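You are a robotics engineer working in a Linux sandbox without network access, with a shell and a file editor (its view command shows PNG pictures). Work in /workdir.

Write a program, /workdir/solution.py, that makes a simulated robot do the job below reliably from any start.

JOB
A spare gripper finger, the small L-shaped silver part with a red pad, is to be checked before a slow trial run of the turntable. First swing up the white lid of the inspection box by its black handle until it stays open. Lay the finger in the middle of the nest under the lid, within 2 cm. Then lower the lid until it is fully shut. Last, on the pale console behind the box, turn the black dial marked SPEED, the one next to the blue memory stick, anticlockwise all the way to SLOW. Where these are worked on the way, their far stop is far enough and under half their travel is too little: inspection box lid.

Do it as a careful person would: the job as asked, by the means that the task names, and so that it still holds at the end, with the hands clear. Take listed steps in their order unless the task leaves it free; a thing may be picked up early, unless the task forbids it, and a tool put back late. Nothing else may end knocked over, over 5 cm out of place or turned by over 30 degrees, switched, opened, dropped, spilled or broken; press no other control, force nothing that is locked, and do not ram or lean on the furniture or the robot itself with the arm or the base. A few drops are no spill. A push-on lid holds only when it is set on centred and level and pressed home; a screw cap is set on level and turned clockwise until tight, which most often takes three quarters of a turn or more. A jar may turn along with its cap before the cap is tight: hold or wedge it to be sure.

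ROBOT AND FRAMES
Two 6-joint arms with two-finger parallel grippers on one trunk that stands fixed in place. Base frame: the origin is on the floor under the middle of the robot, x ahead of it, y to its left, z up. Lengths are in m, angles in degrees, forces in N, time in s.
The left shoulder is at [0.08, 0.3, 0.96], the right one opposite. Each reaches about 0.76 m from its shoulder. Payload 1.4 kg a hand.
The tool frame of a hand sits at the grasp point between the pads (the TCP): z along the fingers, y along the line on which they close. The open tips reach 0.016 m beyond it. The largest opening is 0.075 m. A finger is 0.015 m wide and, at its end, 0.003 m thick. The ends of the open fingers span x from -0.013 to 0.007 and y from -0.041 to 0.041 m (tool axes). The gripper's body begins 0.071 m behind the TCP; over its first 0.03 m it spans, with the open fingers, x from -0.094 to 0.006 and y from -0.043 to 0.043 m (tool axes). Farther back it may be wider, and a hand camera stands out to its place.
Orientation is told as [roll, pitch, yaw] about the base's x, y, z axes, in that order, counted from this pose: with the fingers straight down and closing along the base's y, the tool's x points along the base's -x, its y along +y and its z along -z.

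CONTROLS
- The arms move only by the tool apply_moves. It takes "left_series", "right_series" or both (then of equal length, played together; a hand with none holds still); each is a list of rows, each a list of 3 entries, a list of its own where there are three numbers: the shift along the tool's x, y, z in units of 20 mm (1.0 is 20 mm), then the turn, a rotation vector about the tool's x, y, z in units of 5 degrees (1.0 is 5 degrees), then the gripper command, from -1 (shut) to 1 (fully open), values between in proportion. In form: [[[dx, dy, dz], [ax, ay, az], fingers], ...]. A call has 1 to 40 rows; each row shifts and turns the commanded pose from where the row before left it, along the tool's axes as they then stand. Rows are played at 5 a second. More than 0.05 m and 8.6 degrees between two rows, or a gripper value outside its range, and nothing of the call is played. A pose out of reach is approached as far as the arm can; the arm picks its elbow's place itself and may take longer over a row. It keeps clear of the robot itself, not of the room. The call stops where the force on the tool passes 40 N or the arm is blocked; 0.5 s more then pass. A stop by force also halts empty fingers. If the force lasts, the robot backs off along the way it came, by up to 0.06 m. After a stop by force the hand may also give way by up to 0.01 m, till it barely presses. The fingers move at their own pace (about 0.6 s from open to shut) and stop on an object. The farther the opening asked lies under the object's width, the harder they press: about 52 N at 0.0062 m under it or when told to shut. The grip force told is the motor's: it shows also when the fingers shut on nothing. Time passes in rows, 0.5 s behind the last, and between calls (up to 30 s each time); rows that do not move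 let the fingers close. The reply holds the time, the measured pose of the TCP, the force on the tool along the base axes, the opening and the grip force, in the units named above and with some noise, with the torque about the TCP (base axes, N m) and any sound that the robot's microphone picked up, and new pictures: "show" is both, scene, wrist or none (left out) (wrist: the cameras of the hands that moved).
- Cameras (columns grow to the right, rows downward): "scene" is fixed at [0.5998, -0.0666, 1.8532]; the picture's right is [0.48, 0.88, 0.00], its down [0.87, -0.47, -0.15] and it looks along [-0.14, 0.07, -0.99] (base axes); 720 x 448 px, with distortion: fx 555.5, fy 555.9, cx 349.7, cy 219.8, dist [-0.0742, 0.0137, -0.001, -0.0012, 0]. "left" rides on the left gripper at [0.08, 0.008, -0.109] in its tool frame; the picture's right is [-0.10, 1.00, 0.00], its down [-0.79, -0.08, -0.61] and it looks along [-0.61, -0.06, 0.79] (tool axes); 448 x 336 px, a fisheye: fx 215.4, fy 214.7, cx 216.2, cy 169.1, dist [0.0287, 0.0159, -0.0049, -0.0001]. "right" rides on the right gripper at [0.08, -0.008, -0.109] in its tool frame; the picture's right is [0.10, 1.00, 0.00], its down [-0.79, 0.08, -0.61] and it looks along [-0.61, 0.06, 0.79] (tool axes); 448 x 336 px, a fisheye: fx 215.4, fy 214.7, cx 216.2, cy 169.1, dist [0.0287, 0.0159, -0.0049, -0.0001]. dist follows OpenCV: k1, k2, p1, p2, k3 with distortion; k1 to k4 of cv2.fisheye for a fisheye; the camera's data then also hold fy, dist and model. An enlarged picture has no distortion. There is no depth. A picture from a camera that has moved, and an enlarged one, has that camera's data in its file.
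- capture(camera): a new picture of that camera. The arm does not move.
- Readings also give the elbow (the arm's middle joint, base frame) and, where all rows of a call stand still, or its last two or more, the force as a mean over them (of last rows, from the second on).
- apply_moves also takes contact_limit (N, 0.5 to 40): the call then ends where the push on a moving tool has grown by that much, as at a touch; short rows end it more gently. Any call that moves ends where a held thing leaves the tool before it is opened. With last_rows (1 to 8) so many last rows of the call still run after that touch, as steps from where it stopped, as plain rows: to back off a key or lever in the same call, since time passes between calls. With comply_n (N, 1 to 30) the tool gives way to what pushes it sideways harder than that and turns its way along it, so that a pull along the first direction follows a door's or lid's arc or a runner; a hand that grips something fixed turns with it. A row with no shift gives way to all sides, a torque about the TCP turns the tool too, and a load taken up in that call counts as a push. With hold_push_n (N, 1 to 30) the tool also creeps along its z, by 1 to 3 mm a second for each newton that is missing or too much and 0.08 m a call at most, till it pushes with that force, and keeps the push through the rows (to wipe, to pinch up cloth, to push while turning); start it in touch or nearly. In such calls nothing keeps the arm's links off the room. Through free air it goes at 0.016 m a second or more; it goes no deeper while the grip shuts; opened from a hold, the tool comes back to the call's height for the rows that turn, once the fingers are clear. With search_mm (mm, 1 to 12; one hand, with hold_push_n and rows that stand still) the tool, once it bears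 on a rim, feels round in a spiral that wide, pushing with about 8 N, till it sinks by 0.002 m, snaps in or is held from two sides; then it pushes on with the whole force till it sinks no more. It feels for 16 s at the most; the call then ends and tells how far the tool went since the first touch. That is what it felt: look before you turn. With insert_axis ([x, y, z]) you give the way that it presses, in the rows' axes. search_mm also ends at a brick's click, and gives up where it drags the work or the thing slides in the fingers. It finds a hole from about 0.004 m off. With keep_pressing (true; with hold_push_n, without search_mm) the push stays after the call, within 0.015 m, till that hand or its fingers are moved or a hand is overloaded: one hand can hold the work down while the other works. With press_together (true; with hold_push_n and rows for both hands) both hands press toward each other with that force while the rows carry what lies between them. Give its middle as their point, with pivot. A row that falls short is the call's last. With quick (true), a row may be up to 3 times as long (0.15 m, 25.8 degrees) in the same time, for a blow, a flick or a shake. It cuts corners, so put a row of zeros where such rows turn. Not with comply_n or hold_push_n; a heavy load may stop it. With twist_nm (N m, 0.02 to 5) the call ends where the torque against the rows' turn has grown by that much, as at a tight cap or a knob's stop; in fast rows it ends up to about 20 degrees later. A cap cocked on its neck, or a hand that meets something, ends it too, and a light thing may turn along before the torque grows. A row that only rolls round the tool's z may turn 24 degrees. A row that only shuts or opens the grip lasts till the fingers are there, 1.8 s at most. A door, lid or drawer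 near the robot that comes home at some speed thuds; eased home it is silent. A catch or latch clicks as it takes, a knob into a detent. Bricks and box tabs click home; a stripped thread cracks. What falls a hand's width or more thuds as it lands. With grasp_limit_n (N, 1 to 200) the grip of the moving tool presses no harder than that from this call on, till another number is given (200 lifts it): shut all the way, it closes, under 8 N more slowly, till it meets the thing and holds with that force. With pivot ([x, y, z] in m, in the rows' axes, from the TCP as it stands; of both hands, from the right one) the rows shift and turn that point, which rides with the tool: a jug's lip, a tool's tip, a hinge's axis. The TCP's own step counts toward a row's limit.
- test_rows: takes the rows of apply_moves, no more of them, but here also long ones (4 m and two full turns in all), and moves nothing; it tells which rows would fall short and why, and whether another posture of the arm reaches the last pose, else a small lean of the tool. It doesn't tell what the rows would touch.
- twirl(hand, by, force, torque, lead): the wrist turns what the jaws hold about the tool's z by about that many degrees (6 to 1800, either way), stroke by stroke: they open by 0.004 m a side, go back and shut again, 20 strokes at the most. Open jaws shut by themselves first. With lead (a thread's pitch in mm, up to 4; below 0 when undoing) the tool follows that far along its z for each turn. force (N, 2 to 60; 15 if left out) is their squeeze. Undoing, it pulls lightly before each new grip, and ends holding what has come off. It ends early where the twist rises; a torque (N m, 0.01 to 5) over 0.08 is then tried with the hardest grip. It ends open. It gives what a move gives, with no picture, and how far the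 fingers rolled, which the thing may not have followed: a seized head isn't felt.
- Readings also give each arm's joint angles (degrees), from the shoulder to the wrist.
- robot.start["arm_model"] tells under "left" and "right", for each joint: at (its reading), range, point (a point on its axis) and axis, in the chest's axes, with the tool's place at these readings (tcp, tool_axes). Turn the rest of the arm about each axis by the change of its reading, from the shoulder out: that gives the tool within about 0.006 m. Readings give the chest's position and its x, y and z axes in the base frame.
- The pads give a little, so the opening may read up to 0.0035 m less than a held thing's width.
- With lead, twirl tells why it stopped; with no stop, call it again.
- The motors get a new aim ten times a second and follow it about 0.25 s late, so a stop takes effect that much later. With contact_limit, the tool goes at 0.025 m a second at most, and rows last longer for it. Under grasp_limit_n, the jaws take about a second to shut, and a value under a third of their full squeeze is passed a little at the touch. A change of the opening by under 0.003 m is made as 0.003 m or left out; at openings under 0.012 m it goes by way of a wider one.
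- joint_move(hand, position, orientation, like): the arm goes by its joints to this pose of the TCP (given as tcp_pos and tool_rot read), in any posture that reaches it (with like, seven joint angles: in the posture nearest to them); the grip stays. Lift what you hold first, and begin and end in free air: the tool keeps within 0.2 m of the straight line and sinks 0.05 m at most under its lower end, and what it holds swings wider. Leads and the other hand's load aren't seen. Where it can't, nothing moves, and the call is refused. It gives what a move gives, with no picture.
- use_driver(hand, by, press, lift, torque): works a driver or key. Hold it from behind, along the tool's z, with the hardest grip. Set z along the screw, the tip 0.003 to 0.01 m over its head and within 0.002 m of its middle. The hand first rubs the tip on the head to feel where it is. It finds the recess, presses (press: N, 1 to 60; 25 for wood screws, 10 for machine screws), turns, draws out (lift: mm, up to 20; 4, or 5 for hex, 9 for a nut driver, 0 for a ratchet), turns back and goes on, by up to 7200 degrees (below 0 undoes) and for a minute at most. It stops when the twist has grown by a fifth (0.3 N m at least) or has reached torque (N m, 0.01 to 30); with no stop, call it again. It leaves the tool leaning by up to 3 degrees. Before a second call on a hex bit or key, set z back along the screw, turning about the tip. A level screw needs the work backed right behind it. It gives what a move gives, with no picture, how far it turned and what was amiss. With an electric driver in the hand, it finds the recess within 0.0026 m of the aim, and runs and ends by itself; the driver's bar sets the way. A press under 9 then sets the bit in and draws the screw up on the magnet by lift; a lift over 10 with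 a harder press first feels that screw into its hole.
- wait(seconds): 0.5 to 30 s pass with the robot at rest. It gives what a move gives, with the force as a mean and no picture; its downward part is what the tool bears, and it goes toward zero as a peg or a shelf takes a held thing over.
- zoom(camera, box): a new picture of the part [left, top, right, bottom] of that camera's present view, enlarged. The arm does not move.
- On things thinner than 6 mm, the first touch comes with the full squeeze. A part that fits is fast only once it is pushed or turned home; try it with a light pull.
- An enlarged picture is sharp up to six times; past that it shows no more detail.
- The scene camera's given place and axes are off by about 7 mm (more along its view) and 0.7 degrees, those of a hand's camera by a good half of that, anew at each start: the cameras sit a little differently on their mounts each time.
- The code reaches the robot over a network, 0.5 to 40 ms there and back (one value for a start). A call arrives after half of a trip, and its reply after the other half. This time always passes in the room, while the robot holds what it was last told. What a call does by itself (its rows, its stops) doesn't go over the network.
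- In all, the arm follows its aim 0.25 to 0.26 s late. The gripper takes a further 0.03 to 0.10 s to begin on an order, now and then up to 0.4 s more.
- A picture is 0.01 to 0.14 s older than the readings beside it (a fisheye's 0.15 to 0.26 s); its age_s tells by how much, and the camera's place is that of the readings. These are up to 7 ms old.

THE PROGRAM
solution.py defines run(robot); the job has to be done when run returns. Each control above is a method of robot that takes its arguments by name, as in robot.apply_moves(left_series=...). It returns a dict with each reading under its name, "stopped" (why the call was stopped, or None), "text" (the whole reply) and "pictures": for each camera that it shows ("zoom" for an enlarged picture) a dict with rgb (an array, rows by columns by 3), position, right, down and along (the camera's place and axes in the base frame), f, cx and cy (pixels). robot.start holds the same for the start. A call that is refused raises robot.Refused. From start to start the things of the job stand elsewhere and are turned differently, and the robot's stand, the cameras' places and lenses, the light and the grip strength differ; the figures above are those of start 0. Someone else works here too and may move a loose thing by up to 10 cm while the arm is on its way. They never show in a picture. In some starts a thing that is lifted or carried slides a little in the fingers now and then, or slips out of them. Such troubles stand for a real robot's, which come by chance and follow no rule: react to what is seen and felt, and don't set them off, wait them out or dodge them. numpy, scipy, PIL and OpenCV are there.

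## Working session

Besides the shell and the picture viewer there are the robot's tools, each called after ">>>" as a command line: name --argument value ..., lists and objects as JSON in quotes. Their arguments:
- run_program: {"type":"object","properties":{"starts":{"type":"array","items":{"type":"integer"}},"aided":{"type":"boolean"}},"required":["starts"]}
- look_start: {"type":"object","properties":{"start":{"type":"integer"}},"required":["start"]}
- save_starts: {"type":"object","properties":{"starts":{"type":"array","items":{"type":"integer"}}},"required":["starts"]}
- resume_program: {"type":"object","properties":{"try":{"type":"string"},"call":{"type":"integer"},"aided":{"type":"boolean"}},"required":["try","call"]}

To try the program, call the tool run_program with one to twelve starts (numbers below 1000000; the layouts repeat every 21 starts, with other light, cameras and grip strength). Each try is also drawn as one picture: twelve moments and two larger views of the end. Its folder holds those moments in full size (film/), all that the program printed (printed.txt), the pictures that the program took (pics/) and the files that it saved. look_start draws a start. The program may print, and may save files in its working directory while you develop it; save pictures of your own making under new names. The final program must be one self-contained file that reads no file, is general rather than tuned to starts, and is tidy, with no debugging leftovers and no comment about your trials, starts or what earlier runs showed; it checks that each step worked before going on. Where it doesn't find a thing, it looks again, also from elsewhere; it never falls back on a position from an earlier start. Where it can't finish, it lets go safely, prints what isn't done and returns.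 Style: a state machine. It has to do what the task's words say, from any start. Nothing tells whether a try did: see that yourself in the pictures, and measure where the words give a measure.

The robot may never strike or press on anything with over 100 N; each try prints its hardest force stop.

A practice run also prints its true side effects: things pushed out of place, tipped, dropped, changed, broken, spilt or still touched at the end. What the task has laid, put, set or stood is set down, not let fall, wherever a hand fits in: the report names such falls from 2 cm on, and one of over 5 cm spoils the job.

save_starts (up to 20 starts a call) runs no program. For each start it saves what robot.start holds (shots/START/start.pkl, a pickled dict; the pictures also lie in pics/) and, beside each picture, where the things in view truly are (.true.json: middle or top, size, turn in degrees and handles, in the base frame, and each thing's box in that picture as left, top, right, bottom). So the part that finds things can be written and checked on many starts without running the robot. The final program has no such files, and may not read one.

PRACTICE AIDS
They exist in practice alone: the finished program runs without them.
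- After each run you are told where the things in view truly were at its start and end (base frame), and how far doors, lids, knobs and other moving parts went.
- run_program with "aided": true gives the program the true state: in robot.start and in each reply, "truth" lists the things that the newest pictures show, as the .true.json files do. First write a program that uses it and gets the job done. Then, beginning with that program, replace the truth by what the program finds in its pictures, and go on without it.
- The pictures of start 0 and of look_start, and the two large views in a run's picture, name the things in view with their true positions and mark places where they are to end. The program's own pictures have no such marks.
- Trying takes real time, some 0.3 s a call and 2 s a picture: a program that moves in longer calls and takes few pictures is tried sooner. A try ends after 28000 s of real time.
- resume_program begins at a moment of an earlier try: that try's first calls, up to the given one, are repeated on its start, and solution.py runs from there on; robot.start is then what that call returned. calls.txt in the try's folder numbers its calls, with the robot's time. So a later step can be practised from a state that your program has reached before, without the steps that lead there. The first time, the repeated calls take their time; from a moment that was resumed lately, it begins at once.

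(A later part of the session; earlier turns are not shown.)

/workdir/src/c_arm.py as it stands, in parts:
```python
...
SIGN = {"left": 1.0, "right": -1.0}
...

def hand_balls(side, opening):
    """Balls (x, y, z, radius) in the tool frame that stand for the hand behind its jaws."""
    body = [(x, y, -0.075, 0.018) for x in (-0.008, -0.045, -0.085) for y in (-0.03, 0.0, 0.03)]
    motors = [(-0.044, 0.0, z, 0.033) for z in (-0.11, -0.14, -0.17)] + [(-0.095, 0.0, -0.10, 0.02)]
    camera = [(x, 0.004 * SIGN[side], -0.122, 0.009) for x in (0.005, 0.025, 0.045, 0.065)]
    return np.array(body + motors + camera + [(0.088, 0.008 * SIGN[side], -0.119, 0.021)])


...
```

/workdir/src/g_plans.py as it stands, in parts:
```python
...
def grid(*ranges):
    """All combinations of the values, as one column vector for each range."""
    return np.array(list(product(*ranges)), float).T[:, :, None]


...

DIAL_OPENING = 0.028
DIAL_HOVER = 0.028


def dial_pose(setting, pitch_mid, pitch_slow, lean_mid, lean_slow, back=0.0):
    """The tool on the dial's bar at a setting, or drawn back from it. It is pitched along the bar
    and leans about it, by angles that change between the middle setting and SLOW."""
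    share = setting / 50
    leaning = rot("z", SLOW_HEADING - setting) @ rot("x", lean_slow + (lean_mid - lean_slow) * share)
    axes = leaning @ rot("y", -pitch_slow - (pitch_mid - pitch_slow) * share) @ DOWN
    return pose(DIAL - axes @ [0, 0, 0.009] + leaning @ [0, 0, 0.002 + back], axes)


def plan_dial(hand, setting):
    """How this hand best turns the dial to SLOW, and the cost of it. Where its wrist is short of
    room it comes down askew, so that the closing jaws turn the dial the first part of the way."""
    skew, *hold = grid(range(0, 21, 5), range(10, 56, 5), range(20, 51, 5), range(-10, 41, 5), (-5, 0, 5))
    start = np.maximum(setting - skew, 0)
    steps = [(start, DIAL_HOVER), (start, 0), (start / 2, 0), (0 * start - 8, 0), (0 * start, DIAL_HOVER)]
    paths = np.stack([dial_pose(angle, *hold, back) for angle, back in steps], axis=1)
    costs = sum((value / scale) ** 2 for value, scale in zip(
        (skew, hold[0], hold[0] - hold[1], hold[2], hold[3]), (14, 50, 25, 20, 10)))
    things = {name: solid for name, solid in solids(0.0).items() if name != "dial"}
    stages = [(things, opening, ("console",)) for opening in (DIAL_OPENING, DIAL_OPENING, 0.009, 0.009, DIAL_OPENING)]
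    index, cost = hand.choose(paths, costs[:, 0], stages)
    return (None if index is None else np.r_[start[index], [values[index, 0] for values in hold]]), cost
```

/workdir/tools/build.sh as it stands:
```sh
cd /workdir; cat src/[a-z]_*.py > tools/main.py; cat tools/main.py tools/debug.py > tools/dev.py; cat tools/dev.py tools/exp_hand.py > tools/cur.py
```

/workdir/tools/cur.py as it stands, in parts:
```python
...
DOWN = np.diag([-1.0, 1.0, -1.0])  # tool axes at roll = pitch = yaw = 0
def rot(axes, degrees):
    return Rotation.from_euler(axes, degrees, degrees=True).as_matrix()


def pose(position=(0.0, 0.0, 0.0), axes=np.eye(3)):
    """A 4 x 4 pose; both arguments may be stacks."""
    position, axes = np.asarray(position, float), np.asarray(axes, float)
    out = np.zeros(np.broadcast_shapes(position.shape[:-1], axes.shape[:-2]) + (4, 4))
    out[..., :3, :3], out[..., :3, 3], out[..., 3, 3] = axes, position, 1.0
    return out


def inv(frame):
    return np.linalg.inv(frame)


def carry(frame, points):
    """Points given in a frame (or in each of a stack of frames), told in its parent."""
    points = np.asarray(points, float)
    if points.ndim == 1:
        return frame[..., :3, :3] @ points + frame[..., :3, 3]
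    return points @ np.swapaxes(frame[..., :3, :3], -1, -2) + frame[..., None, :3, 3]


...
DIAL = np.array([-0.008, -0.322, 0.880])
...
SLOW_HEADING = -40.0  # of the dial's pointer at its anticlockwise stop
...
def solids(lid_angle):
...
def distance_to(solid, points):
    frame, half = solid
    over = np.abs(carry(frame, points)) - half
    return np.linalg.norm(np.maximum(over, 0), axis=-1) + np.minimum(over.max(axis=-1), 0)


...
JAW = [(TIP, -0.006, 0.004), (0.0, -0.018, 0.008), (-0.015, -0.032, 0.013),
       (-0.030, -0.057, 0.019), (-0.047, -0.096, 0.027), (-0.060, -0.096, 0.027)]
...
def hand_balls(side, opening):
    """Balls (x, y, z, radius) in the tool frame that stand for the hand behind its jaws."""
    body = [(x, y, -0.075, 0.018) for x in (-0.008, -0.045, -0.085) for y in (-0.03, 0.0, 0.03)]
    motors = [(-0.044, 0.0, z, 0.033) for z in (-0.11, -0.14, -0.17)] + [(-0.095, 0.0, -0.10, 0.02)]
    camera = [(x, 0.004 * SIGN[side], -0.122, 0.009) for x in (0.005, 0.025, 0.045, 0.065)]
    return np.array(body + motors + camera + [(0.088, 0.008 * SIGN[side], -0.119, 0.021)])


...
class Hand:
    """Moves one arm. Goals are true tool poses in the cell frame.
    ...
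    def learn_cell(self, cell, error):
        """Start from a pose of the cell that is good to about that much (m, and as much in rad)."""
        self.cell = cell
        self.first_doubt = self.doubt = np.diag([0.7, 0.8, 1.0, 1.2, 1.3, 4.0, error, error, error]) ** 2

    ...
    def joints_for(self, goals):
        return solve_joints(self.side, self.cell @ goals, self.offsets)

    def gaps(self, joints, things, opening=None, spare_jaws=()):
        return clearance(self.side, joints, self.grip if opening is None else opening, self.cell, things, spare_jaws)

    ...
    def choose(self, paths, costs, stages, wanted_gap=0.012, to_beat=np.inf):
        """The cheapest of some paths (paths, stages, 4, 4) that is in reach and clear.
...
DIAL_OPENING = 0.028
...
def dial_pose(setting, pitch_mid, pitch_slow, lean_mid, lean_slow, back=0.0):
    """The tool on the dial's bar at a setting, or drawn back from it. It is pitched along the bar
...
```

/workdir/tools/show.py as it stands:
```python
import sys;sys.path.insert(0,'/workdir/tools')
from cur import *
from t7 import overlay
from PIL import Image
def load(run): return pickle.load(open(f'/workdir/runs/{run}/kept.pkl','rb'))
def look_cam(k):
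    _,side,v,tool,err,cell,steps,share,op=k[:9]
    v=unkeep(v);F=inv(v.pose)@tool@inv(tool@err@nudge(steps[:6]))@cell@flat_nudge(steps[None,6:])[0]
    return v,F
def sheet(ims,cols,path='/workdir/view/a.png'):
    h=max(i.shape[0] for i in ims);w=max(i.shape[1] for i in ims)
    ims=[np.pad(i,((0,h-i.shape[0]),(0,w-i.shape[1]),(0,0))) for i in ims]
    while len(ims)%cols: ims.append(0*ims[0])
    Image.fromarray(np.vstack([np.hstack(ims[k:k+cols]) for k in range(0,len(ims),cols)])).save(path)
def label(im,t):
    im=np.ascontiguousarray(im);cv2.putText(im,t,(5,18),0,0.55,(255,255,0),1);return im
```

```bash
cd /workdir/tools && cat > d2.py <<'E'
from show import *
class R: start=pickle.load(open(f'/workdir/shots/2/start.pkl','rb'))
h=Hand(R,'right')
J=np.array(JAW)[::-1]
def dense(op):
    P=[]
    for z in np.arange(-0.06,0.0161,0.002):
        back=np.interp(z,J[:,0],J[:,1]);th=np.interp(z,J[:,0],J[:,2])
        for x in np.linspace(0.007,back,12):
            for way in (-1,1):
                for o in (0,th/2,th): P.append((x,way*(op/2+o),z,0))
    return np.vstack([P,hand_balls('right',op)])
def gap(T,op):
    P=dense(op);d=distance_to(solids(0)['stick'],carry(T,P[:,:3]))-P[:,3];k=d.argmin();return d[k],P[k]
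for name,p in dict(b=[37,25,40,25,5],b2=[34,30,35,25,5],d=[34,35,35,20,5],c=[42,25,35,15,0],a=[47,20,25,10,0]).items():
    start,*hold=p;print(name)
    for ang,back,op in ((start,0,DIAL_OPENING),(start,0,0.012),(start/2,0,0.009),(start/4,0,0.009),(0,0,0.009),(-6,0,0.009),(-3,0,DIAL_OPENING)):
        g,P=gap(dial_pose(ang,*hold,back),op);print('  ',ang,op,'%.1f'%(g*1e3),(P*1e3).round())
E
export OMP_NUM_THREADS=1 OPENBLAS_NUM_THREADS=1; timeout 500 python3 d2.py; cd ..; python3 - <<'E'
from PIL import Image
a=Image.open('/workdir/runs/036_start527/pics/090_right.png').resize((896,672));b=Image.open('/workdir/runs/036_start527/pics/103_right.png').resize((896,672))
c=Image.new('RGB',(1792,672));c.paste(a,(0,0));c.paste(b,(896,0));c.save('/workdir/view/a.png')
E
```

```text
b
   37 0.028 -1.1 [-17. -38. -40.   0.]
   37 0.012 2.6 [-11. -33. -46.   0.]
   18.5 0.009 3.4 [ -2. -31. -46.   0.]
   9.25 0.009 0.8 [  7. -31. -46.   0.]
   0 0.009 -0.7 [  7. -32. -48.   0.]
   -6 0.009 -0.6 [  7. -32. -48.   0.]
   -3 0.028 0.8 [  7. -28. -48.   0.]
b2
   34 0.028 -1.4 [-10. -40. -44.   0.]
   34 0.012 2.9 [-11. -33. -46.   0.]
   17.0 0.009 4.3 [  7. -31. -46.   0.]
   8.5 0.009 0.9 [  7. -31. -46.   0.]
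   0 0.009 2.5 [  7. -31. -46.   0.]
   -6 0.009 4.3 [  7. -31. -46.   0.]
   -3 0.028 5.2 [  7. -28. -48.   0.]
d
   34 0.028 1.4 [-17. -38. -40.   0.]
   34 0.012 6.8 [-11. -33. -46.   0.]
   17.0 0.009 5.1 [ -2. -31. -46.   0.]
   8.5 0.009 1.0 [  7. -31. -46.   0.]
   0 0.009 2.5 [  7. -31. -46.   0.]
   -6 0.009 4.7 [  7. -31. -46.   0.]
   -3 0.028 5.3 [  7. -28. -48.   0.]
c
   42 0.028 4.9 [-10. -39. -42.   0.]
   42 0.012 11.8 [-10. -32. -44.   0.]
   21.0 0.009 9.9 [  7. -31. -46.   0.]
   10.5 0.009 6.0 [  7. -31. -46.   0.]
   0 0.009 6.0 [  7. -31. -46.   0.]
   -6 0.009 6.4 [  7. -31. -46.   0.]
   -3 0.028 5.0 [  7. -39. -42.   0.]
a
   47 0.028 9.0 [ -9. -38. -40.   0.]
   47 0.012 16.2 [-10. -31. -42.   0.]
   23.5 0.009 13.3 [  7. -30. -44.   0.]
   11.75 0.009 12.9 [  7. -30. -44.   0.]
   0 0.009 14.2 [  7. -30. -44.   0.]
   -6 0.009 15.4 [  7. -30. -44.   0.]
   -3 0.028 13.3 [  7. -38. -40.   0.]
```

View /workdir/view/a.png

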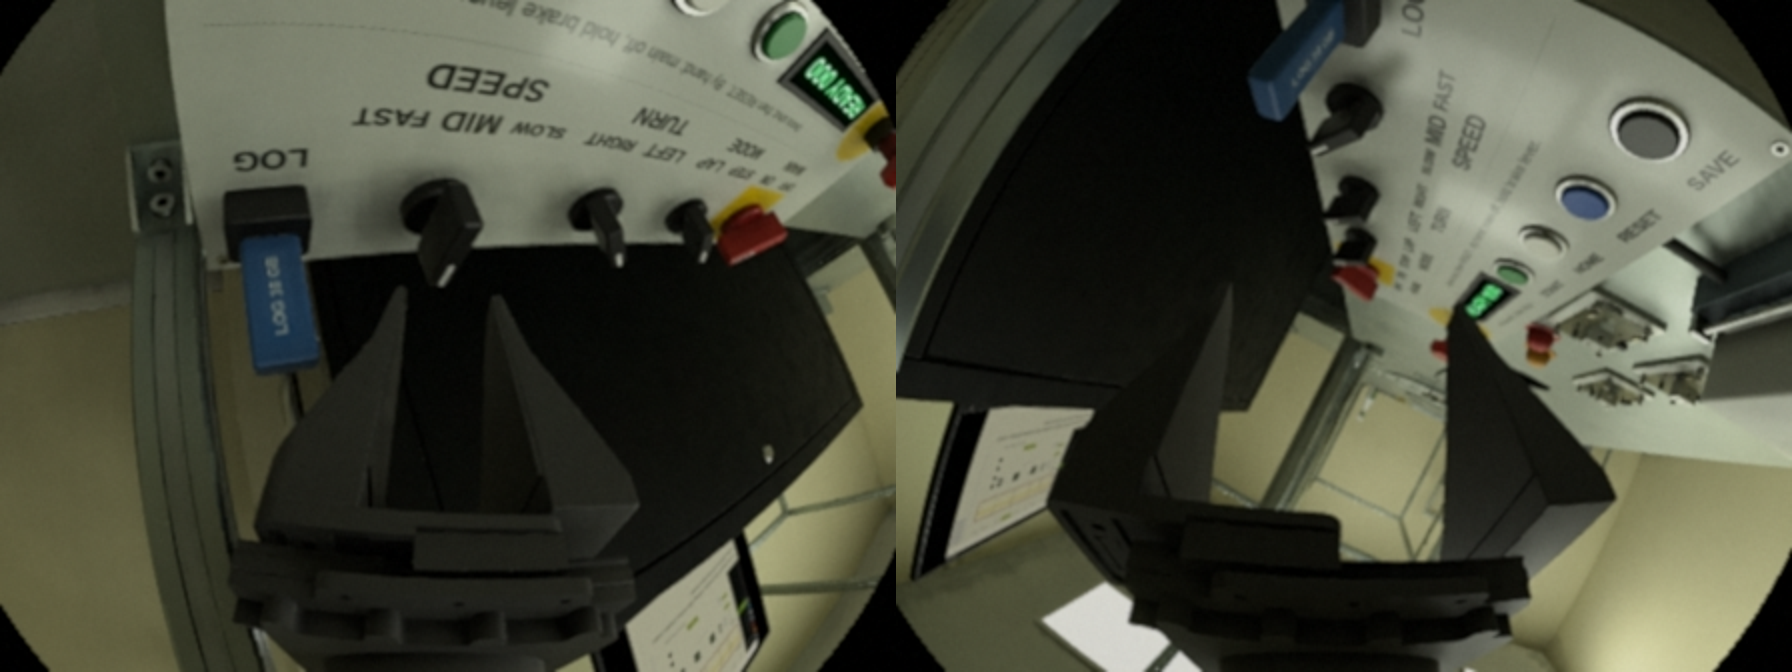

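```bash
cd /workdir/tools && cat > d3.py <<'E'
from show import *
class R: start=pickle.load(open(f'/workdir/shots/2/start.pkl','rb'))
h=Hand(R,'right')
J=np.array(JAW)[::-1]
def dense(op):
    P=[]
    for z in np.arange(-0.06,0.0161,0.0045):
        back=np.interp(z,J[:,0],J[:,1]);th=np.interp(z,J[:,0],J[:,2])
        for x in np.arange(0.007,max(back,-0.03),-0.006):
            for o in (th/2,th): P.append((x,-(op/2+o),z,0))
    return np.vstack([P,hand_balls('right',op)])
def gap(T,op):
    P=dense(op);return (distance_to(solids(0)['stick'],carry(T,P[:,:3]))-P[:,3]).min(axis=1)
def dp(setting,pm,ps,lm,ls,along,back=0.):
    share=setting/50
    leaning=rot("z",SLOW_HEADING-setting)@rot("x",ls+(lm-ls)*share)
    axes=leaning@rot("y",-ps-(pm-ps)*share)@DOWN
    return pose(DIAL-axes@[0,0,0.009]+leaning@[0,0,0.002+back]+along*(leaning@[1,0,0]),axes)
rng=np.random.default_rng(0)
for name,xy in dict(b=(0.64,0.116),d=(0.64,0.066),c=(0.59,0.116)).items():
  h.learn_cell(pose((*xy,0)),0.01)
  for amax,lsmax,skmax,op,minsp in ((0,5,10,0.028,0.01),(0,15,10,0.028,0.01),(0.008,5,10,0.028,0.01),(0.008,15,20,0.028,0.01),(0.008,15,10,0.024,0.01),(0.008,15,20,0.028,0.005)):
    lo=np.array([0,0,10,-10,-15,-amax]);hi=np.array([skmax,60,60,40,lsmax,amax])
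    X=lo+(hi-lo)*rng.random((3000,6))
    for it in range(8):
        sk,*hold=X.T[:,:,None];st=50-sk
        g=np.full(len(X),1.);sp=np.full(len(X),1.)
        for ang,back,o in ((st,0.028,op),(st,0,op),(st*.66,0,.009),(st*.33,0,.009),(st*0,0,.009),(st*0-6,0,.009),(st*0-3,0,op),(st*0,.028,op)):
            T=dp(ang,*hold,back);g=np.minimum(g,gap(T,o));sp=np.minimum(sp,h.joints_for(T)[1])
        sc=g-2*np.maximum(minsp-sp,0);k=np.argsort(-sc)[:20];best=(X[k[0]],g[k[0]],sp[k[0]])
        X=np.clip(np.vstack([X[k],X[k][rng.integers(20,size=600)]+rng.standard_normal((600,6))*(hi-lo)*0.08*0.7**it]),lo,hi)
    print(name,amax,lsmax,skmax,op,(best[0]*[1,1,1,1,1,1e3]).round(1),'gap %.1f spare %.1f'%(best[1]*1e3,best[2]*1e3),flush=True)
E
export OMP_NUM_THREADS=1 OPENBLAS_NUM_THREADS=1; timeout 550 python3 d3.py
```

```text
b 0 5 10 0.028 [ 7.7 51.9 36.1 31.5  5.   0. ] gap 1.1 spare 10.2
b 0 15 10 0.028 [ 9.1 54.  37.3 32.2  3.8  0. ] gap 1.2 spare 10.1
b 0.008 5 10 0.028 [ 2.6 42.4 35.4 29.7  4.7 -4.9] gap 1.5 spare 10.0
b 0.008 15 20 0.028 [20.   0.  24.  28.3 15.   8. ] gap 7.3 spare 10.1
b 0.008 15 10 0.024 [ 3.4 41.5 31.7 28.5  7.3 -4.9] gap 2.2 spare 10.0
b 0.008 15 20 0.028 [ 14.3  54.   57.7  40.  -15.   -8. ] gap 2.5 spare 9.3
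d 0 5 10 0.028 [10.  59.3 36.3 25.6  1.2  0. ] gap 4.1 spare 10.2
d 0 15 10 0.028 [ 9.7 58.5 36.4 25.7  1.1  0. ] gap 4.1 spare 10.2
d 0.008 5 10 0.028 [ 3.8 47.  31.7 25.5  4.5 -4. ] gap 4.0 spare 10.0
d 0.008 15 20 0.028 [20.  60.  39.9 19.1 -1.2  2.6] gap 4.2 spare 10.1
d 0.008 15 10 0.024 [  8.   56.3  51.3  35.  -15.   -7.6] gap 4.6 spare 10.2
d 0.008 15 20 0.028 [20.   0.  21.  25.7 15.   8. ] gap 8.2 spare 5.1
c 0 5 10 0.028 [ 0.2  2.5 26.1  9.3  5.   0. ] gap 9.4 spare 10.1
c 0 15 10 0.028 [ 0.   0.  21.8  8.8  9.2  0. ] gap 10.1 spare 10.1
c 0.008 5 10 0.028 [ 0.2  2.1 20.   9.4  5.  -7.1] gap 9.5 spare 10.0
c 0.008 15 20 0.028 [ 0.   0.  18.1  8.7 11.5  8. ] gap 10.2 spare 10.1
c 0.008 15 10 0.024 [ 1.5  0.1 15.1  8.7 14.6  6.1] gap 11.5 spare 10.0
c 0.008 15 20 0.028 [20.   0.1 10.   8.5 12.7  8. ] gap 13.3 spare 5.3
```

```bash
cd /workdir/tools && sed -i 's/for amax,lsmax,skmax,op,minsp in .*/for amax,lsmax,skmax,op,minsp in ((0,15,15,0.028,0.01),(0,20,10,0.028,0.01),(0,25,10,0.028,0.01),(0,30,10,0.028,0.01),(0,25,20,0.028,0.01),(0.005,20,15,0.028,0.01),(0.005,25,15,0.028,0.01),(0.005,25,15,0.024,0.01)):/; s/lo=np.array(\[0,0,10,-10,-15,-amax\]);hi=np.array(\[skmax,60,60,40,lsmax,amax\])/lo=np.array([0,-25,-10,-10,0,-amax]);hi=np.array([skmax,30,40,35,lsmax,amax])/' d3.py; export OMP_NUM_THREADS=1 OPENBLAS_NUM_THREADS=1; timeout 570 python3 d3.py
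```

```text
b 0 15 15 0.028 [ 15.  -25.   25.4  32.2  15.    0. ] gap 7.4 spare 10.1
b 0 20 10 0.028 [ 10.  -25.   23.5  25.8  20.    0. ] gap 6.6 spare 10.1
b 0 25 10 0.028 [ 10.  -22.1  22.6  20.5  25.    0. ] gap 8.6 spare 10.1
b 0 30 10 0.028 [  5.1 -25.   22.4  18.6  30.    0. ] gap 9.9 spare 10.1
b 0 25 20 0.028 [ 20.  -25.   11.6  27.9  25.    0. ] gap 11.6 spare 10.0
b 0.005 20 15 0.028 [ 15.  -25.   20.3  28.9  20.    5. ] gap 12.9 spare 10.0
b 0.005 25 15 0.028 [ 15.  -25.   13.7  27.1  24.9   5. ] gap 13.6 spare 10.1
b 0.005 25 15 0.024 [ 15.  -25.   15.6  26.7  24.6   4.7] gap 13.8 spare 11.0
d 0 15 15 0.028 [ 15.  -24.9  25.2  32.4  14.5   0. ] gap 7.4 spare 11.0
d 0 20 10 0.028 [  9.9 -20.   24.3  23.8  20.    0. ] gap 6.4 spare 10.0
d 0 25 10 0.028 [  9.3 -21.6  22.9  20.8  25.    0. ] gap 8.1 spare 10.0
d 0 30 10 0.028 [  2.7 -24.4  23.5  19.6  30.    0. ] gap 8.9 spare 10.0
d 0 25 20 0.028 [ 20.  -25.   11.3  31.9  24.9   0. ] gap 11.4 spare 10.0
d 0.005 20 15 0.028 [ 15.  -23.4  22.5  27.6  20.    3.6] gap 11.1 spare 10.5
d 0.005 25 15 0.028 [ 15.  -25.   13.8  30.   24.8   5. ] gap 13.3 spare 10.1
d 0.005 25 15 0.024 [ 12.9 -25.   21.3  24.1  25.    5. ] gap 13.2 spare 10.2
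c 0 15 15 0.028 [ 15.  -25.    7.6  14.1  15.    0. ] gap 15.6 spare 10.0
c 0 20 10 0.028 [  9.9 -25.    3.2  10.5  20.    0. ] gap 15.2 spare 10.1
c 0 25 10 0.028 [ 10.  -25.   -3.8   8.8  25.    0. ] gap 16.4 spare 10.3
c 0 30 10 0.028 [ 10.  -25.   -8.6   7.   30.    0. ] gap 17.2 spare 10.1
c 0 25 20 0.028 [ 20.  -24.7  -2.5   9.5  23.9   0. ] gap 18.6 spare 10.0
c 0.005 20 15 0.028 [ 15.  -25.    5.8  10.5  20.    5. ] gap 20.9 spare 10.1
c 0.005 25 15 0.028 [ 11.7 -25.   -0.7   8.5  25.    5. ] gap 21.0 spare 10.0
c 0.005 25 15 0.024 [ 14.9 -24.9  -0.5   8.7  25.    5. ] gap 22.7 spare 10.0
```

```bash
cd /workdir && cp -r src src_v036 && python3 - <<'E'
p='src/g_plans.py'
s=open(p).read()
i=s.index('DIAL_OPENING = 0.028')
s=s[:i]+'''DIAL_OPENING = 0.028
DIAL_HOVER = 0.028
STICK_TOP = np.array(list(product((-0.079, -0.070, -0.061), (-0.3265, -0.3175), (0.919,))))


def dial_pose(setting, along, pitch_mid, pitch_slow, lean_mid, lean_slow, back=0.0):
    """The tool on the dial's bar at a setting, or drawn back from it. It is pitched along the bar
    and leans about it, by angles that change between the middle setting and SLOW."""
    share = setting / 50
    leaning = rot("z", SLOW_HEADING - setting) @ rot("x", lean_slow + (lean_mid - lean_slow) * share)
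    axes = leaning @ rot("y", -pitch_slow - (pitch_mid - pitch_slow) * share) @ DOWN
    return pose(DIAL - axes @ [0, 0, 0.009] + leaning @ [0, 0, 0.002 + back] + along * leaning[..., 0], axes)


def plan_dial(hand, setting):
    """How this hand best turns the dial to SLOW, clear of the memory stick, and the cost of it. Short
    of room it comes down askew, so that the closing jaws turn the dial the first part of the way."""
    skew, *hold = grid((0, 5, 10, 15), (0.0, 0.004), range(-25, 36, 10), range(10, 41, 5), range(0, 31, 5), range(0, 26, 5))
    start = np.maximum(setting - skew, 0)
    steps = [(1, DIAL_HOVER, DIAL_OPENING), (1, 0, DIAL_OPENING), (0.6, 0, 0.012), (0.25, 0, 0.012),
             (-0.15, 0, 0.012), (0, 0, DIAL_OPENING), (0, DIAL_HOVER, DIAL_OPENING)]
    paths = np.stack([dial_pose(share * start, *hold, back) for share, back, _ in steps], axis=1)
    to_stick = np.min([gap_to_jaws(paths[:, k], step[2], STICK_TOP) for k, step in enumerate(steps)], axis=0)
    along, pitch_mid, pitch_slow, lean_mid, lean_slow = hold
    costs = ((skew / 14) ** 2 + (along / 0.007) ** 2 + (pitch_mid / 50) ** 2 + ((pitch_mid - pitch_slow) / 45) ** 2
             + (lean_mid / 22) ** 2 + (lean_slow / 18) ** 2)[:, 0] + (np.maximum(0.013 - to_stick, 0) / 0.003) ** 2
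    things = {name: solid for name, solid in solids(0.0).items() if name != "dial"}
    index, cost = hand.choose(paths, costs, [(things, opening, ("console",)) for _, _, opening in steps])
    return (None if index is None else np.r_[start[index], [values[index, 0] for values in hold]]), cost
'''
open(p,'w').write(s)
p='src/c_arm.py'
s=open(p).read()
a='''def hand_balls(side, opening):'''
s=s.replace(a,'''def gap_to_jaws(tools, opening, points):
    """Least gap between some points and the jaws' outer faces, for each of a stack of tool poses."""
    x, y, z = np.moveaxis(carry(inv(tools), points), -1, 0)
    depths, _, thickness = np.transpose(JAW[::-1])
    over = np.stack([0.9 * (np.abs(y) - opening / 2 - np.interp(z, depths, thickness)), x - 0.007], axis=-1)
    return (np.linalg.norm(np.maximum(over, 0), axis=-1) + np.minimum(over.max(axis=-1), 0)).min(axis=-1)


'''+a)
open(p,'w').write(s)
E
sh tools/build.sh; cd tools; cat > d4.py <<'E'
from show import *
import time
class R: start=pickle.load(open(f'/workdir/shots/2/start.pkl','rb'))
H={s:Hand(R,s) for s in SIGN}
J=np.array(JAW)[::-1]
def dense(op):
    P=[]
    for z in np.arange(-0.06,0.0161,0.002):
        back=np.interp(z,J[:,0],J[:,1]);th=np.interp(z,J[:,0],J[:,2])
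        for x in np.linspace(0.007,back,12):
            for way in (-1,1):
                for o in (0,th/2,th): P.append((x,way*(op/2+o),z,0))
    return np.vstack([P,hand_balls('right',op)])
def gap(T,op,n='stick'):
    P=dense(op);d=distance_to(solids(0)[n],carry(T,P[:,:3]))-P[:,3];return d.min()
for name,(x,y,yaw) in dict(a=(0.59,0.016,0),b=(0.64,0.116,0),b2=(0.65,0.126,0),c=(0.59,0.116,0),d=(0.64,0.066,0),e=(0.59,0.066,0),f=(0.37,0.535,45)).items():
    h=H['left' if name=='f' else 'right']
    h.learn_cell(pose((x,y,0),rot('z',yaw)),0.01)
    for setting in (44,50,8):
        t=time.time();p,c=plan_dial(h,setting);t=time.time()-t
        if p is None: print(name,setting,None);continue
        start,*hold=p
        out=[];sp=[];con=[]
        for ang,back,op in ((start,DIAL_HOVER,DIAL_OPENING),(start,0,DIAL_OPENING),(start,0,0.014),(start/2,0,0.012),(0,0,0.012),(-6,0,0.012),(-3,0,DIAL_OPENING),(0,0.014,DIAL_OPENING),(0,DIAL_HOVER,DIAL_OPENING)):
            T=dial_pose(ang,*hold,back);j,s=h.joints_for(T);sp.append(s[0]);con.append(gap(T,op,'console'))
            out.append(round(1e3*gap(T,op)))
        print(name,setting,p,'%.2f'%c,out,'spare %.0f console %.0f'%(1e3*min(sp),1e3*min(con)),'%.1fs'%t)
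E
export OMP_NUM_THREADS=1 OPENBLAS_NUM_THREADS=1; timeout 570 python3 d4.py
```

```text
a 44 [44.  0. 35. 25. 10.  0.] 1.96 [19, 10, 16, 11, 13, 17, 14, 18, 25] spare 20 console 9 1.9s
a 50 [45.  0. 25. 25. 10.  0.] 2.30 [19, 9, 16, 11, 13, 16, 14, 18, 25] spare 20 console 10 1.3s
a 8 [ 3.     0.004 25.    25.     5.     0.   ] 0.84 [27, 13, 15, 16, 16, 19, 17, 22, 28] spare 19 console 12 1.8s
b 44 [34.  0. 35. 40. 25.  5.] 39.09 [5, -1, 4, 1, -1, 1, 1, 5, 14] spare 15 console 6 6.5s
b 50 [35.  0. 25. 35. 25.  5.] 43.82 [6, -3, 3, 3, 2, 4, 5, 9, 17] spare 8 console 7 6.4s
b 8 None
b2 44 [29.     0.004 25.    40.    30.     5.   ] 59.17 [3, -3, 0, 0, 0, 2, 3, 9, 17] spare 8 console 6 7.2s
b2 50 None
b2 8 None
c 44 [44.  0. 25. 30. 15.  0.] 11.23 [15, 5, 11, 9, 9, 11, 9, 15, 23] spare 18 console 8 8.8s
c 50 [45.  0. 25. 30. 15.  0.] 11.45 [15, 5, 11, 9, 9, 11, 9, 15, 23] spare 18 console 8 7.4s
c 8 [ 0.     0.004 15.    30.     0.     0.   ] 4.59 [26, 11, 12, 12, 12, 12, 12, 18, 26] spare 18 console 12 14.3s
d 44 [39.     0.004 35.    40.    20.     0.   ] 25.72 [9, 2, 7, 6, 3, 5, 5, 10, 20] spare 6 console 7 4.2s
d 50 [40.     0.004 35.    40.    20.     0.   ] 26.18 [9, 1, 8, 6, 3, 5, 5, 10, 20] spare 6 console 7 3.4s
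d 8 None
e 44 [34.  0. 25. 30. 10.  0.] 5.56 [18, 8, 14, 9, 9, 11, 9, 15, 23] spare 15 console 10 4.1s
e 50 [35.  0. 35. 30. 10.  0.] 6.39 [17, 8, 14, 9, 9, 12, 10, 15, 23] spare 18 console 10 4.8s
e 8 [ 0.     0.004 15.    30.     0.     0.   ] 1.69 [26, 11, 12, 12, 12, 12, 12, 18, 26] spare 30 console 12 3.8s
f 44 [44.  0. 25. 25.  5.  0.] 0.54 [24, 14, 20, 13, 13, 15, 14, 18, 25] spare 28 console 11 1.2s
f 50 [50.  0. 25. 25.  5.  0.] 0.54 [24, 15, 21, 14, 13, 15, 14, 18, 25] spare 27 console 11 1.7s
f 8 [ 3.     0.004 15.    25.     0.     0.   ] 0.59 [28, 14, 16, 16, 16, 18, 17, 22, 28] spare 23 console 12 1.4s
```

```bash
cd /workdir/tools && cat > d5.py <<'E'
from show import *
class R: start=pickle.load(open(f'/workdir/shots/2/start.pkl','rb'))
h=Hand(R,'right')
things={n:s for n,s in solids(0).items() if n not in('dial','stick','console')}
rng=np.random.default_rng(0)
h.learn_cell(pose((0.64,0.116,0)),0.01)
p=[35,0.005,-25,20.3,28.9,20]
for ang,back in ((35,0.028),(35,0),(20,0),(0,0),(-6,0)):
    j,sp=h.joints_for(dial_pose(ang,*p[1:],back));print(ang,back,j.round(),{n:round(1e3*g) for n,s in things.items() if (g:=h.gaps(j,{n:s},0.028)[0])<0.02})
things={n:things[n] for n in ('right post','other dials','socket','buttons')}
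for name,xy in dict(b=(0.64,0.116)).items():
  h.learn_cell(pose((*xy,0)),0.01)
  for amax,lsmax,skmax,op,minsp in ((0.005,30,15,0.028,0.008),(0.005,30,25,0.028,0.008),(0.005,30,15,0.022,0.008),(0.008,35,30,0.024,0.008),(0.008,35,40,0.024,0.008)):
    lo=np.array([0,-amax,-25,-10,-10,-15]);hi=np.array([skmax,amax,60,60,40,lsmax])
    X=lo+(hi-lo)*rng.random((3000,6))
    for it in range(8):
        sk,*hold=X.T[:,:,None];st=50-sk
        g=np.full(len(X),1.);sp=g.copy();o2=g.copy()
        for ang,back,o in ((st,0.028,op),(st,0,op),(st*.66,0,.012),(st*.33,0,.012),(st*0,0,.012),(st*0-6,0,.012),(st*0-3,0,op),(st*0,.028,op)):
            T=dial_pose(ang,*hold,back);g=np.minimum(g,gap_to_jaws(T,o,STICK_TOP));j,s=h.joints_for(T);sp=np.minimum(sp,s);o2=np.minimum(o2,h.gaps(j,things,o))
        sc=g-2*np.maximum(minsp-sp,0)-np.maximum(0.01-o2,0);k=np.argsort(-sc)[:20];best=(X[k[0]],g[k[0]],sp[k[0]],o2[k[0]])
        X=np.clip(np.vstack([X[k],X[k][rng.integers(20,size=500)]+rng.standard_normal((500,6))*(hi-lo)*0.08*0.7**it]),lo,hi)
    print(name,amax,lsmax,skmax,op,(best[0]*[1,1e3,1,1,1,1]).round(1),'gap %.1f spare %.1f other %.1f'%(best[1]*1e3,best[2]*1e3,best[3]*1e3),flush=True)
E
export OMP_NUM_THREADS=1 OPENBLAS_NUM_THREADS=1; timeout 570 python3 d5.py
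```

```text
35 0.028 [[-1. 53. 50. 54. 72. 75.]] {'right post': -19}
35 0 [[-1. 57. 48. 52. 72. 75.]] {'right post': -22}
20 0 [[ 2. 62. 35. 61. 81. 64.]] {'right post': -45}
0 0 [[ 6. 55. 47. 49. 92. 49.]] {'right post': -48}
-6 0 [[ 7. 52. 55. 42. 94. 44.]] {'right post': -39}
b 0.005 30 15 0.028 [14.9 -5.  59.7 42.8 31.9 -1. ] gap -2.1 spare 8.1 other 10.0
b 0.005 30 25 0.028 [ 24.   -3.1  42.5  58.9  37.  -13.8] gap 0.2 spare 8.1 other 10.9
b 0.005 30 15 0.022 [15.  -2.  56.  37.9 27.8  2.6] gap 0.3 spare 8.0 other 10.0
b 0.008 35 30 0.024 [ 28.7  -8.   44.7  59.5  40.  -14.7] gap 4.5 spare 7.9 other 10.1
b 0.008 35 40 0.024 [ 30.1  -7.9  26.2  60.   39.6 -11.3] gap 2.4 spare 8.6 other 18.1
```

```bash
cd /workdir && printf 'def run(robot):\n    r = robot.capture(camera="right")\n    print([(t["name"], t.get("middle"), t.get("turn")) for t in r["truth"] if "stick" in t["name"]] if isinstance(r["truth"], list) else {k: v for k, v in r["truth"].items() if "stick" in k})\n' > solution.py; python3 -c "
import json,glob
f=sorted(glob.glob('/workdir/shots/0/pics/*scene*.true.json'))[0];print(str(json.load(open(f)))[:600])"
```

```text
{'time_s': 0.0, 'things': [{'name': 'inspection box lid', 'centre': [0.59, 0.016, 0.874], 'handles': [[0.59, 0.055, 0.921]], 'moves': 'turns', 'axis': [1.0, 0.0, 0.0], 'pivot': [0.59, -0.051, 0.837], 'now': -0.0, 'shut_open': [0.0, 95.0], 'box': [327, 220, 431, 328]}, {'name': 'gripper finger', 'centre': [0.698, 0.267, 0.808], 'size': [0.03, 0.055, 0.016], 'yaw': -90.0, 'tilt': 0, 'foot_top_z': [0.8, 0.816], 'box': [507, 243, 536, 272]}, {'name': 'speed dial', 'centre': [0.582, -0.306, 0.872], 'handles': [[0.582, -0.306, 0.879]], 'moves': 'turns', 'axis': [0.0, 0.0, -1.0], 'pivot': [0.582, -0.
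```

>>> resume_program --try "036_start527" --call 74 --aided true

```text
start 527: the program ran to its end; ended at 226 s after 1 calls; force stops 0; side effects: speed dial is still touched; picture: runs/037_start527/film.png
truly, at the start (base frame, m): inspection box lid middle [0.64, 0.116, 0.874], turned to -0.0 degrees (shut 0.0, open 95.0); gripper finger middle [0.721, 0.332, 0.808], turned -90.0 degrees; speed dial middle [0.632, -0.206, 0.872], turned to 50.0 degrees (shut 0.0, open 100.0); check button middle [0.59, 0.203, 0.831], slid to -0.0 (shut 0.0, open 0.003); memory stick middle [0.57, -0.206, 0.89], turned -180.0 degrees; save button middle [0.578, -0.095, 0.863], slid to -0.0 (shut 0.0, open 0.003); reset button middle [0.63, -0.095, 0.863], slid to -0.0 (shut 0.0, open 0.003); socket screw middle [0.772, 0.195, 0.805], turned 68.0 degrees; direction dial middle [0.714, -0.206, 0.872], turned to 0.0 degrees (shut 0.0, open 90.0); socket screw middle [0.778, 0.128, 0.805], turned -112.0 degrees; home button middle [0.682, -0.095, 0.863], slid to -0.0 (shut 0.0, open 0.003)
truly, at the end (base frame, m): inspection box lid middle [0.64, 0.116, 0.874], turned to -0.0 degrees (shut 0.0, open 95.0); speed dial middle [0.632, -0.206, 0.872], turned to 47.5 degrees (shut 0.0, open 100.0); memory stick middle [0.57, -0.206, 0.89], turned 180.0 degrees; direction dial middle [0.714, -0.206, 0.872], turned to 0.0 degrees (shut 0.0, open 90.0); reset button middle [0.63, -0.095, 0.863], slid to -0.0 (shut 0.0, open 0.003); save button middle [0.578, -0.095, 0.863], slid to -0.0 (shut 0.0, open 0.003); home button middle [0.682, -0.095, 0.863], slid to -0.0 (shut 0.0, open 0.003); start button middle [0.734, -0.095, 0.863], slid to -0.0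 (shut 0.0, open 0.003); mode dial middle [0.791, -0.206, 0.872], turned to 0.0 degrees (shut 0.0, open 90.0); main switch middle [0.865, -0.206, 0.872], turned to 90.0 degrees (shut 0.0, open 90.0); emergency stop knob middle [0.914, -0.094, 0.891], slid to 0.0 (shut 0.0, open 0.008); check button middle [0.59, 0.203, 0.831], slid to -0.0 (shut 0.0, open 0.003); iron plate middle [0.865, 0.035, 0.816], turned -178.0 degrees; socket screw middle [0.778, 0.128, 0.805], turned -112.0 degrees; dust cap middle [0.985, 0.015, 0.813], turned -180.0 degrees; socket screw middle [0.772, 0.195, 0.805], turned 68.0 degrees
truly, parts that move: inspection box lid turns from 0 (shut) to 95 (open) degrees: -0 at the start, -0 to 95 on the way, -0 at the end; speed dial turns from 0 (shut) to 100 (open) degrees: 50 at the start, 47.5 to 50 on the way, 47.5 at the end; check button slides from 0 (shut) to 3 (open) mm: -0 at the start, -0 to -0 on the way, -0 at the end; save button slides from 0 (shut) to 3 (open) mm: -0 at the start, -0 to -0 on the way, -0 at the end; reset button slides from 0 (shut) to 3 (open) mm: -0 at the start, -0 to -0 on the way, -0 at the end; direction dial turns from 0 (shut) to 90 (open) degrees: 0 at the start, 0 to 0 on the way, 0 at the end; home button slides from 0 (shut) to 3 (open) mm: -0 at the start, -0 to -0 on the way, -0 at the end; start button slides from 0 (shut) to 3 (open) mm: -0 at the start, -0 to -0 on the way, -0 at the end
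[('memory stick', None, None)]
```

```bash
cd /workdir && python3 - <<'E'
p='src/g_plans.py'
s=open(p).read()
i=s.index('DIAL_OPENING = 0.028')
s=s[:i]+'''DIAL_OPENING = 0.026
DIAL_HOVER = 0.026
STICK_TOP = np.array(list(product((-0.079, -0.070, -0.061), (-0.3265, -0.3175), (0.919,))))


def dial_pose(setting, pitch_mid, pitch_slow, lean_mid, lean_slow, back=0.0):
    """The tool on the dial's bar at a setting, or drawn back from it. It is pitched along the bar
    and leans about it, by angles that change between the middle setting and SLOW."""
    share = setting / 50
    leaning = rot("z", SLOW_HEADING - setting) @ rot("x", lean_slow + (lean_mid - lean_slow) * share)
    axes = leaning @ rot("y", -pitch_slow - (pitch_mid - pitch_slow) * share) @ DOWN
    return pose(DIAL - axes @ [0, 0, 0.009] + leaning @ [0, 0, 0.004 + back], axes)


def plan_dial(hand, setting):
    """How this hand best turns the dial to SLOW, clear of the memory stick, and the cost of it.
    Where it is short of room it comes down askew, a part of the way round already."""
    skew, *hold = grid((0, 5, 10, 15), range(15, 56, 5), np.arange(20, 46, 2.5), range(0, 36, 5), (-5, 0, 5))
    start = np.maximum(setting - skew, 0)
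    steps = [(start, DIAL_HOVER, DIAL_OPENING), (start, 0, DIAL_OPENING), (0.6 * start, 0, 0.011), (0.25 * start, 0, 0.011),
             (0 * start - 8, 0, 0.011), (0 * start, 0, DIAL_OPENING), (0 * start, DIAL_HOVER, DIAL_OPENING)]
    paths = np.stack([dial_pose(angle, *hold, back) for angle, back, _ in steps], axis=1)
    to_stick = np.min([gap_to_jaws(paths[:, k], step[2], STICK_TOP) for k, step in enumerate(steps)], axis=0)
    costs = sum((value / scale) ** 2 for value, scale in zip(
        (skew, hold[0], hold[0] - hold[1], hold[2], hold[3]), (14, 50, 25, 20, 10)))
    things = {name: solid for name, solid in solids(0.0).items() if name not in ("dial", "stick")}
    index, cost = hand.choose(paths, costs[:, 0] + (np.maximum(0.012 - to_stick, 0) / 0.004) ** 2,
                              [(things, opening, ("console",)) for _, _, opening in steps])
    return (None if index is None else np.r_[start[index], [values[index, 0] for values in hold]]), cost
'''
open(p,'w').write(s)
E
sh tools/build.sh; cd tools; sed -i "s/for setting in (44,50,8):/for setting in (44,50,25,8):/; s/con.append(gap(T,op,'console'))/con.append(h.gaps(j,{'p':solids(0)['right post']},op)[0])/; s/console %.0f/post %.0f/" d4.py; export OMP_NUM_THREADS=1 OPENBLAS_NUM_THREADS=1; timeout 570 python3 d4.py
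```

```text
a 44 [44. 25. 25. 10.  0.] 0.63 [20, 11, 16, 12, 15, 17, 14, 19, 26] spare 21 post 15 1.3s
a 50 [45. 25. 25. 10.  0.] 0.76 [20, 11, 16, 12, 15, 17, 14, 19, 26] spare 20 post 15 1.2s
a 25 [25. 30. 30.  5.  0.] 1.40 [20, 9, 14, 10, 11, 12, 10, 16, 23] spare 20 post 22 1.2s
a 8 [ 3. 20. 25.  0.  0.] 0.41 [25, 11, 14, 15, 15, 16, 14, 19, 26] spare 20 post 13 1.1s
b 44 [29.  45.  42.5 25.   0. ] 15.82 [8, 1, 6, 4, 1, 3, 1, 8, 17] spare 7 post 10 1.1s
b 50 [35. 30. 45. 25.  0.] 18.21 [8, 1, 5, 4, -1, -1, 0, 6, 15] spare 8 post 4 1.1s
b 25 [25.  55.  42.5 25.   0. ] 14.05 [7, 1, 6, 3, 1, 4, 1, 8, 17] spare 10 post 16 1.1s
b 8 [ 0. 15. 35.  5.  5.] 10.63 [18, 5, 2, 3, 3, 4, 5, 10, 18] spare 8 post 8 1.1s
b2 44 [29. 55. 45. 30.  0.] 20.77 [5, -1, 4, 4, -1, 2, 0, 6, 15] spare 5 post 9 1.1s
b2 50 [35. 20. 45. 25.  5.] 26.25 [6, -1, 4, 3, -4, -2, 0, 3, 12] spare 4 post 5 1.1s
b2 25 [25. 55. 40. 25.  5.] 19.34 [5, -1, 4, 0, 0, 3, 4, 6, 15] spare 8 post 9 1.1s
b2 8 [ 0. 35. 45.  0.  0.] 15.14 [15, -2, -1, -1, -1, -2, 0, 6, 15] spare 5 post 31 1.2s
c 44 [39.  30.  32.5 15.   0. ] 4.20 [15, 7, 12, 8, 9, 10, 8, 15, 22] spare 15 post 8 1.1s
c 50 [45.  25.  32.5 15.   0. ] 4.65 [15, 7, 12, 10, 9, 10, 8, 15, 22] spare 17 post 6 1.0s
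c 25 [25. 45. 35. 15. -5.] 4.49 [15, 7, 12, 8, 10, 13, 9, 17, 24] spare 15 post 21 1.1s
c 8 [ 0. 30. 35.  0. -5.] 3.20 [24, 7, 10, 10, 10, 10, 7, 17, 24] spare 15 post 20 2.7s
d 44 [34. 35. 35. 20.  5.] 10.92 [10, 2, 7, 5, 3, 6, 7, 10, 18] spare 14 post 10 1.1s
d 50 [35. 35. 35. 20.  5.] 11.65 [10, 3, 7, 5, 3, 6, 7, 10, 18] spare 13 post 9 1.1s
d 25 [25.  55.  42.5 20.  -5. ] 9.49 [12, 5, 11, 7, 4, 7, 3, 12, 20] spare 9 post 28 1.1s
d 8 [ 0.  20.  32.5 10.   5. ] 6.53 [19, 6, 5, 5, 5, 7, 8, 12, 19] spare 12 post 10 1.1s
e 44 [34. 30. 30. 10.  0.] 2.33 [18, 10, 15, 9, 11, 12, 10, 16, 23] spare 17 post 13 1.1s
e 50 [45.  35.  32.5 15.  -5. ] 2.66 [16, 8, 13, 13, 12, 14, 10, 18, 26] spare 23 post 11 1.1s
e 25 [25.  40.  32.5 10.  -5. ] 2.25 [19, 8, 14, 10, 12, 14, 11, 18, 26] spare 18 post 26 1.1s
e 8 [ 3.  15.  27.5  5.   0. ] 1.19 [24, 9, 12, 13, 13, 13, 11, 18, 25] spare 21 post 9 1.1s
f 44 [44. 25. 25.  5.  0.] 0.31 [24, 15, 21, 14, 15, 16, 14, 19, 26] spare 28 post 33 1.0s
f 50 [50. 25. 25.  5.  0.] 0.31 [25, 16, 22, 15, 15, 16, 14, 19, 26] spare 27 post 27 1.0s
f 25 [25. 25. 25.  0.  0.] 0.28 [24, 11, 17, 14, 15, 16, 14, 19, 26] spare 25 post 37 1.1s
f 8 [ 8. 15. 25.  0.  0.] 0.31 [25, 11, 15, 15, 15, 15, 14, 19, 26] spare 22 post 36 1.0s
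```

```bash
cd /workdir/tools && cat > d6.py <<'E'
from show import *
class R: start=pickle.load(open(f'/workdir/shots/2/start.pkl','rb'))
h=Hand(R,'right')
things={n:s for n,s in solids(0).items() if n in ('right post','other dials','socket','buttons','stick','lid','handle')}
rng=np.random.default_rng(0)
print(R.start['arm_model']['right'])
def dp(setting,pm,ps,lm,ls,back,flip):
    share=setting/50
    leaning=rot("z",SLOW_HEADING-setting+flip)@rot("x",ls+(lm-ls)*share)
    axes=leaning@rot("y",-ps-(pm-ps)*share)@DOWN
    return pose(DIAL-axes@[0,0,0.009]+leaning@[0,0,0.002+back],axes)
for name,xy in dict(b=(0.64,0.116),d=(0.64,0.066)).items():
  h.learn_cell(pose((*xy,0)),0.01)
  for flip,op,cl,end,minsp in ((180,0.028,0.011,-6,0.008),(180,0.028,0.011,5,0.008),(180,0.028,0.011,15,0.008),(90,0.055,0.038,-6,0.008)):
    lo=np.array([-45,-45,-35,-35]);hi=np.array([55,55,35,35])
    X=lo+(hi-lo)*rng.random((2000,4))
    for it in range(7):
        hold=X.T[:,:,None];st=50+0*hold[0]
        g=np.full(len(X),1.);sp=g.copy();o2=g.copy()
        for ang,back,o in ((st,0.028,op),(st,0,op),(st*.66,0,cl),(st*.33,0,cl),(st*0+end,0,cl),(st*0+end+4,0,op),(st*0+end+4,.028,op)):
            T=dp(ang,*hold,back,flip);g=np.minimum(g,gap_to_jaws(T,o,STICK_TOP));j,s=h.joints_for(T);sp=np.minimum(sp,s);o2=np.minimum(o2,h.gaps(j,things,o))
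        sc=np.minimum(np.minimum(g,o2),0.02)-2*np.maximum(minsp-sp,0)-1e-6*(X**2).sum(1);k=np.argsort(-sc)[:20];best=(X[k[0]],g[k[0]],sp[k[0]],o2[k[0]])
        X=np.clip(np.vstack([X[k],X[k][rng.integers(20,size=400)]+rng.standard_normal((400,4))*(hi-lo)*0.08*0.7**it]),lo,hi)
    print(name,flip,end,best[0].round(1),'gap %.1f spare %.1f other %.1f'%(best[1]*1e3,best[2]*1e3,best[3]*1e3),h.joints_for(dp(end,*best[0],0,flip))[0].round(),flush=True)
E
export OMP_NUM_THREADS=1 OPENBLAS_NUM_THREADS=1; timeout 570 python3 d6.py | cut -c1-900
```

```text
{'at': [-0.19, 7.96, 0.0, 118.32, 53.4, 90.32, -0.21], 'range': [[-148.0, 173.0], [-88.0, 118.0], [0.0, 0.0], [2.0, 175.0], [-88.0, 88.0], [2.0, 178.0], [-118.0, 118.0]], 'point': [[0.06, -0.3, -0.0409], [0.08, -0.3, 0.0], [0.08, -0.3, 0.0], [0.1166, -0.3002, 0.2615], [0.3496, -0.3009, 0.1649], [0.3895, -0.3011, 0.0911], [0.3502, -0.3012, 0.0556]], 'axis': [[0.0, 0.0, 1.0], [0.0033, 1.0, 0.0], [0.0, 0.0, 0.0], [0.0033, 1.0, 0.0], [0.0033, 1.0, 0.0], [-1.0, 0.0033, -0.0056], [0.0056, -0.0057, -1.0]], 'slides': [False, False, False, False, False, False, False], 'tcp': [0.3069, -0.3019, -0.0757], 'tool_axes': [[-1.0, -0.0003, -0.0056], [-0.0003, 1.0, -0.0057], [0.0056, -0.0057, -1.0]]}
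b 180 -6 [ 11.9 -42.6 -14.8 -35. ] gap -28.2 spare -8.4 other -17.7 [[  19.   40.  107.  -24.  112. -121.]]
b 180 5 [ -1.2 -45.  -20.7 -21.9] gap -11.7 spare 8.0 other -7.9 [[  21.   44.   87.   13.  119. -115.]]
b 180 15 [ -8.6 -31.8 -25.8  -0.1] gap -3.2 spare 8.0 other -3.1 [[  20.   61.   41.   63.  112. -106.]]
b 90 -6 [ 40.8  29.6 -35.  -21.6] gap -8.1 spare 27.8 other -17.3 [[ 10.  47.  63.  36.  83. -48.]]
d 180 -6 [  9.3 -43.  -11.6 -35. ] gap -28.2 spare -19.0 other -18.5 [[  13.   38.  112.  -28.  106. -124.]]
d 180 5 [-18.6 -45.  -31.5 -35. ] gap -21.2 spare 3.9 other -20.8 [[  14.   38.  103.  -11.  112. -117.]]
d 180 15 [-19.6 -31.9 -23.    6.8] gap 1.5 spare 8.1 other 2.9 [[  16.   61.   44.   64.  116. -111.]]
d 90 -6 [ 38.7   0.8 -20.9 -35. ] gap 11.8 spare 8.0 other -8.1 [[ 16.  64.  37.  56. 120. -45.]]
```

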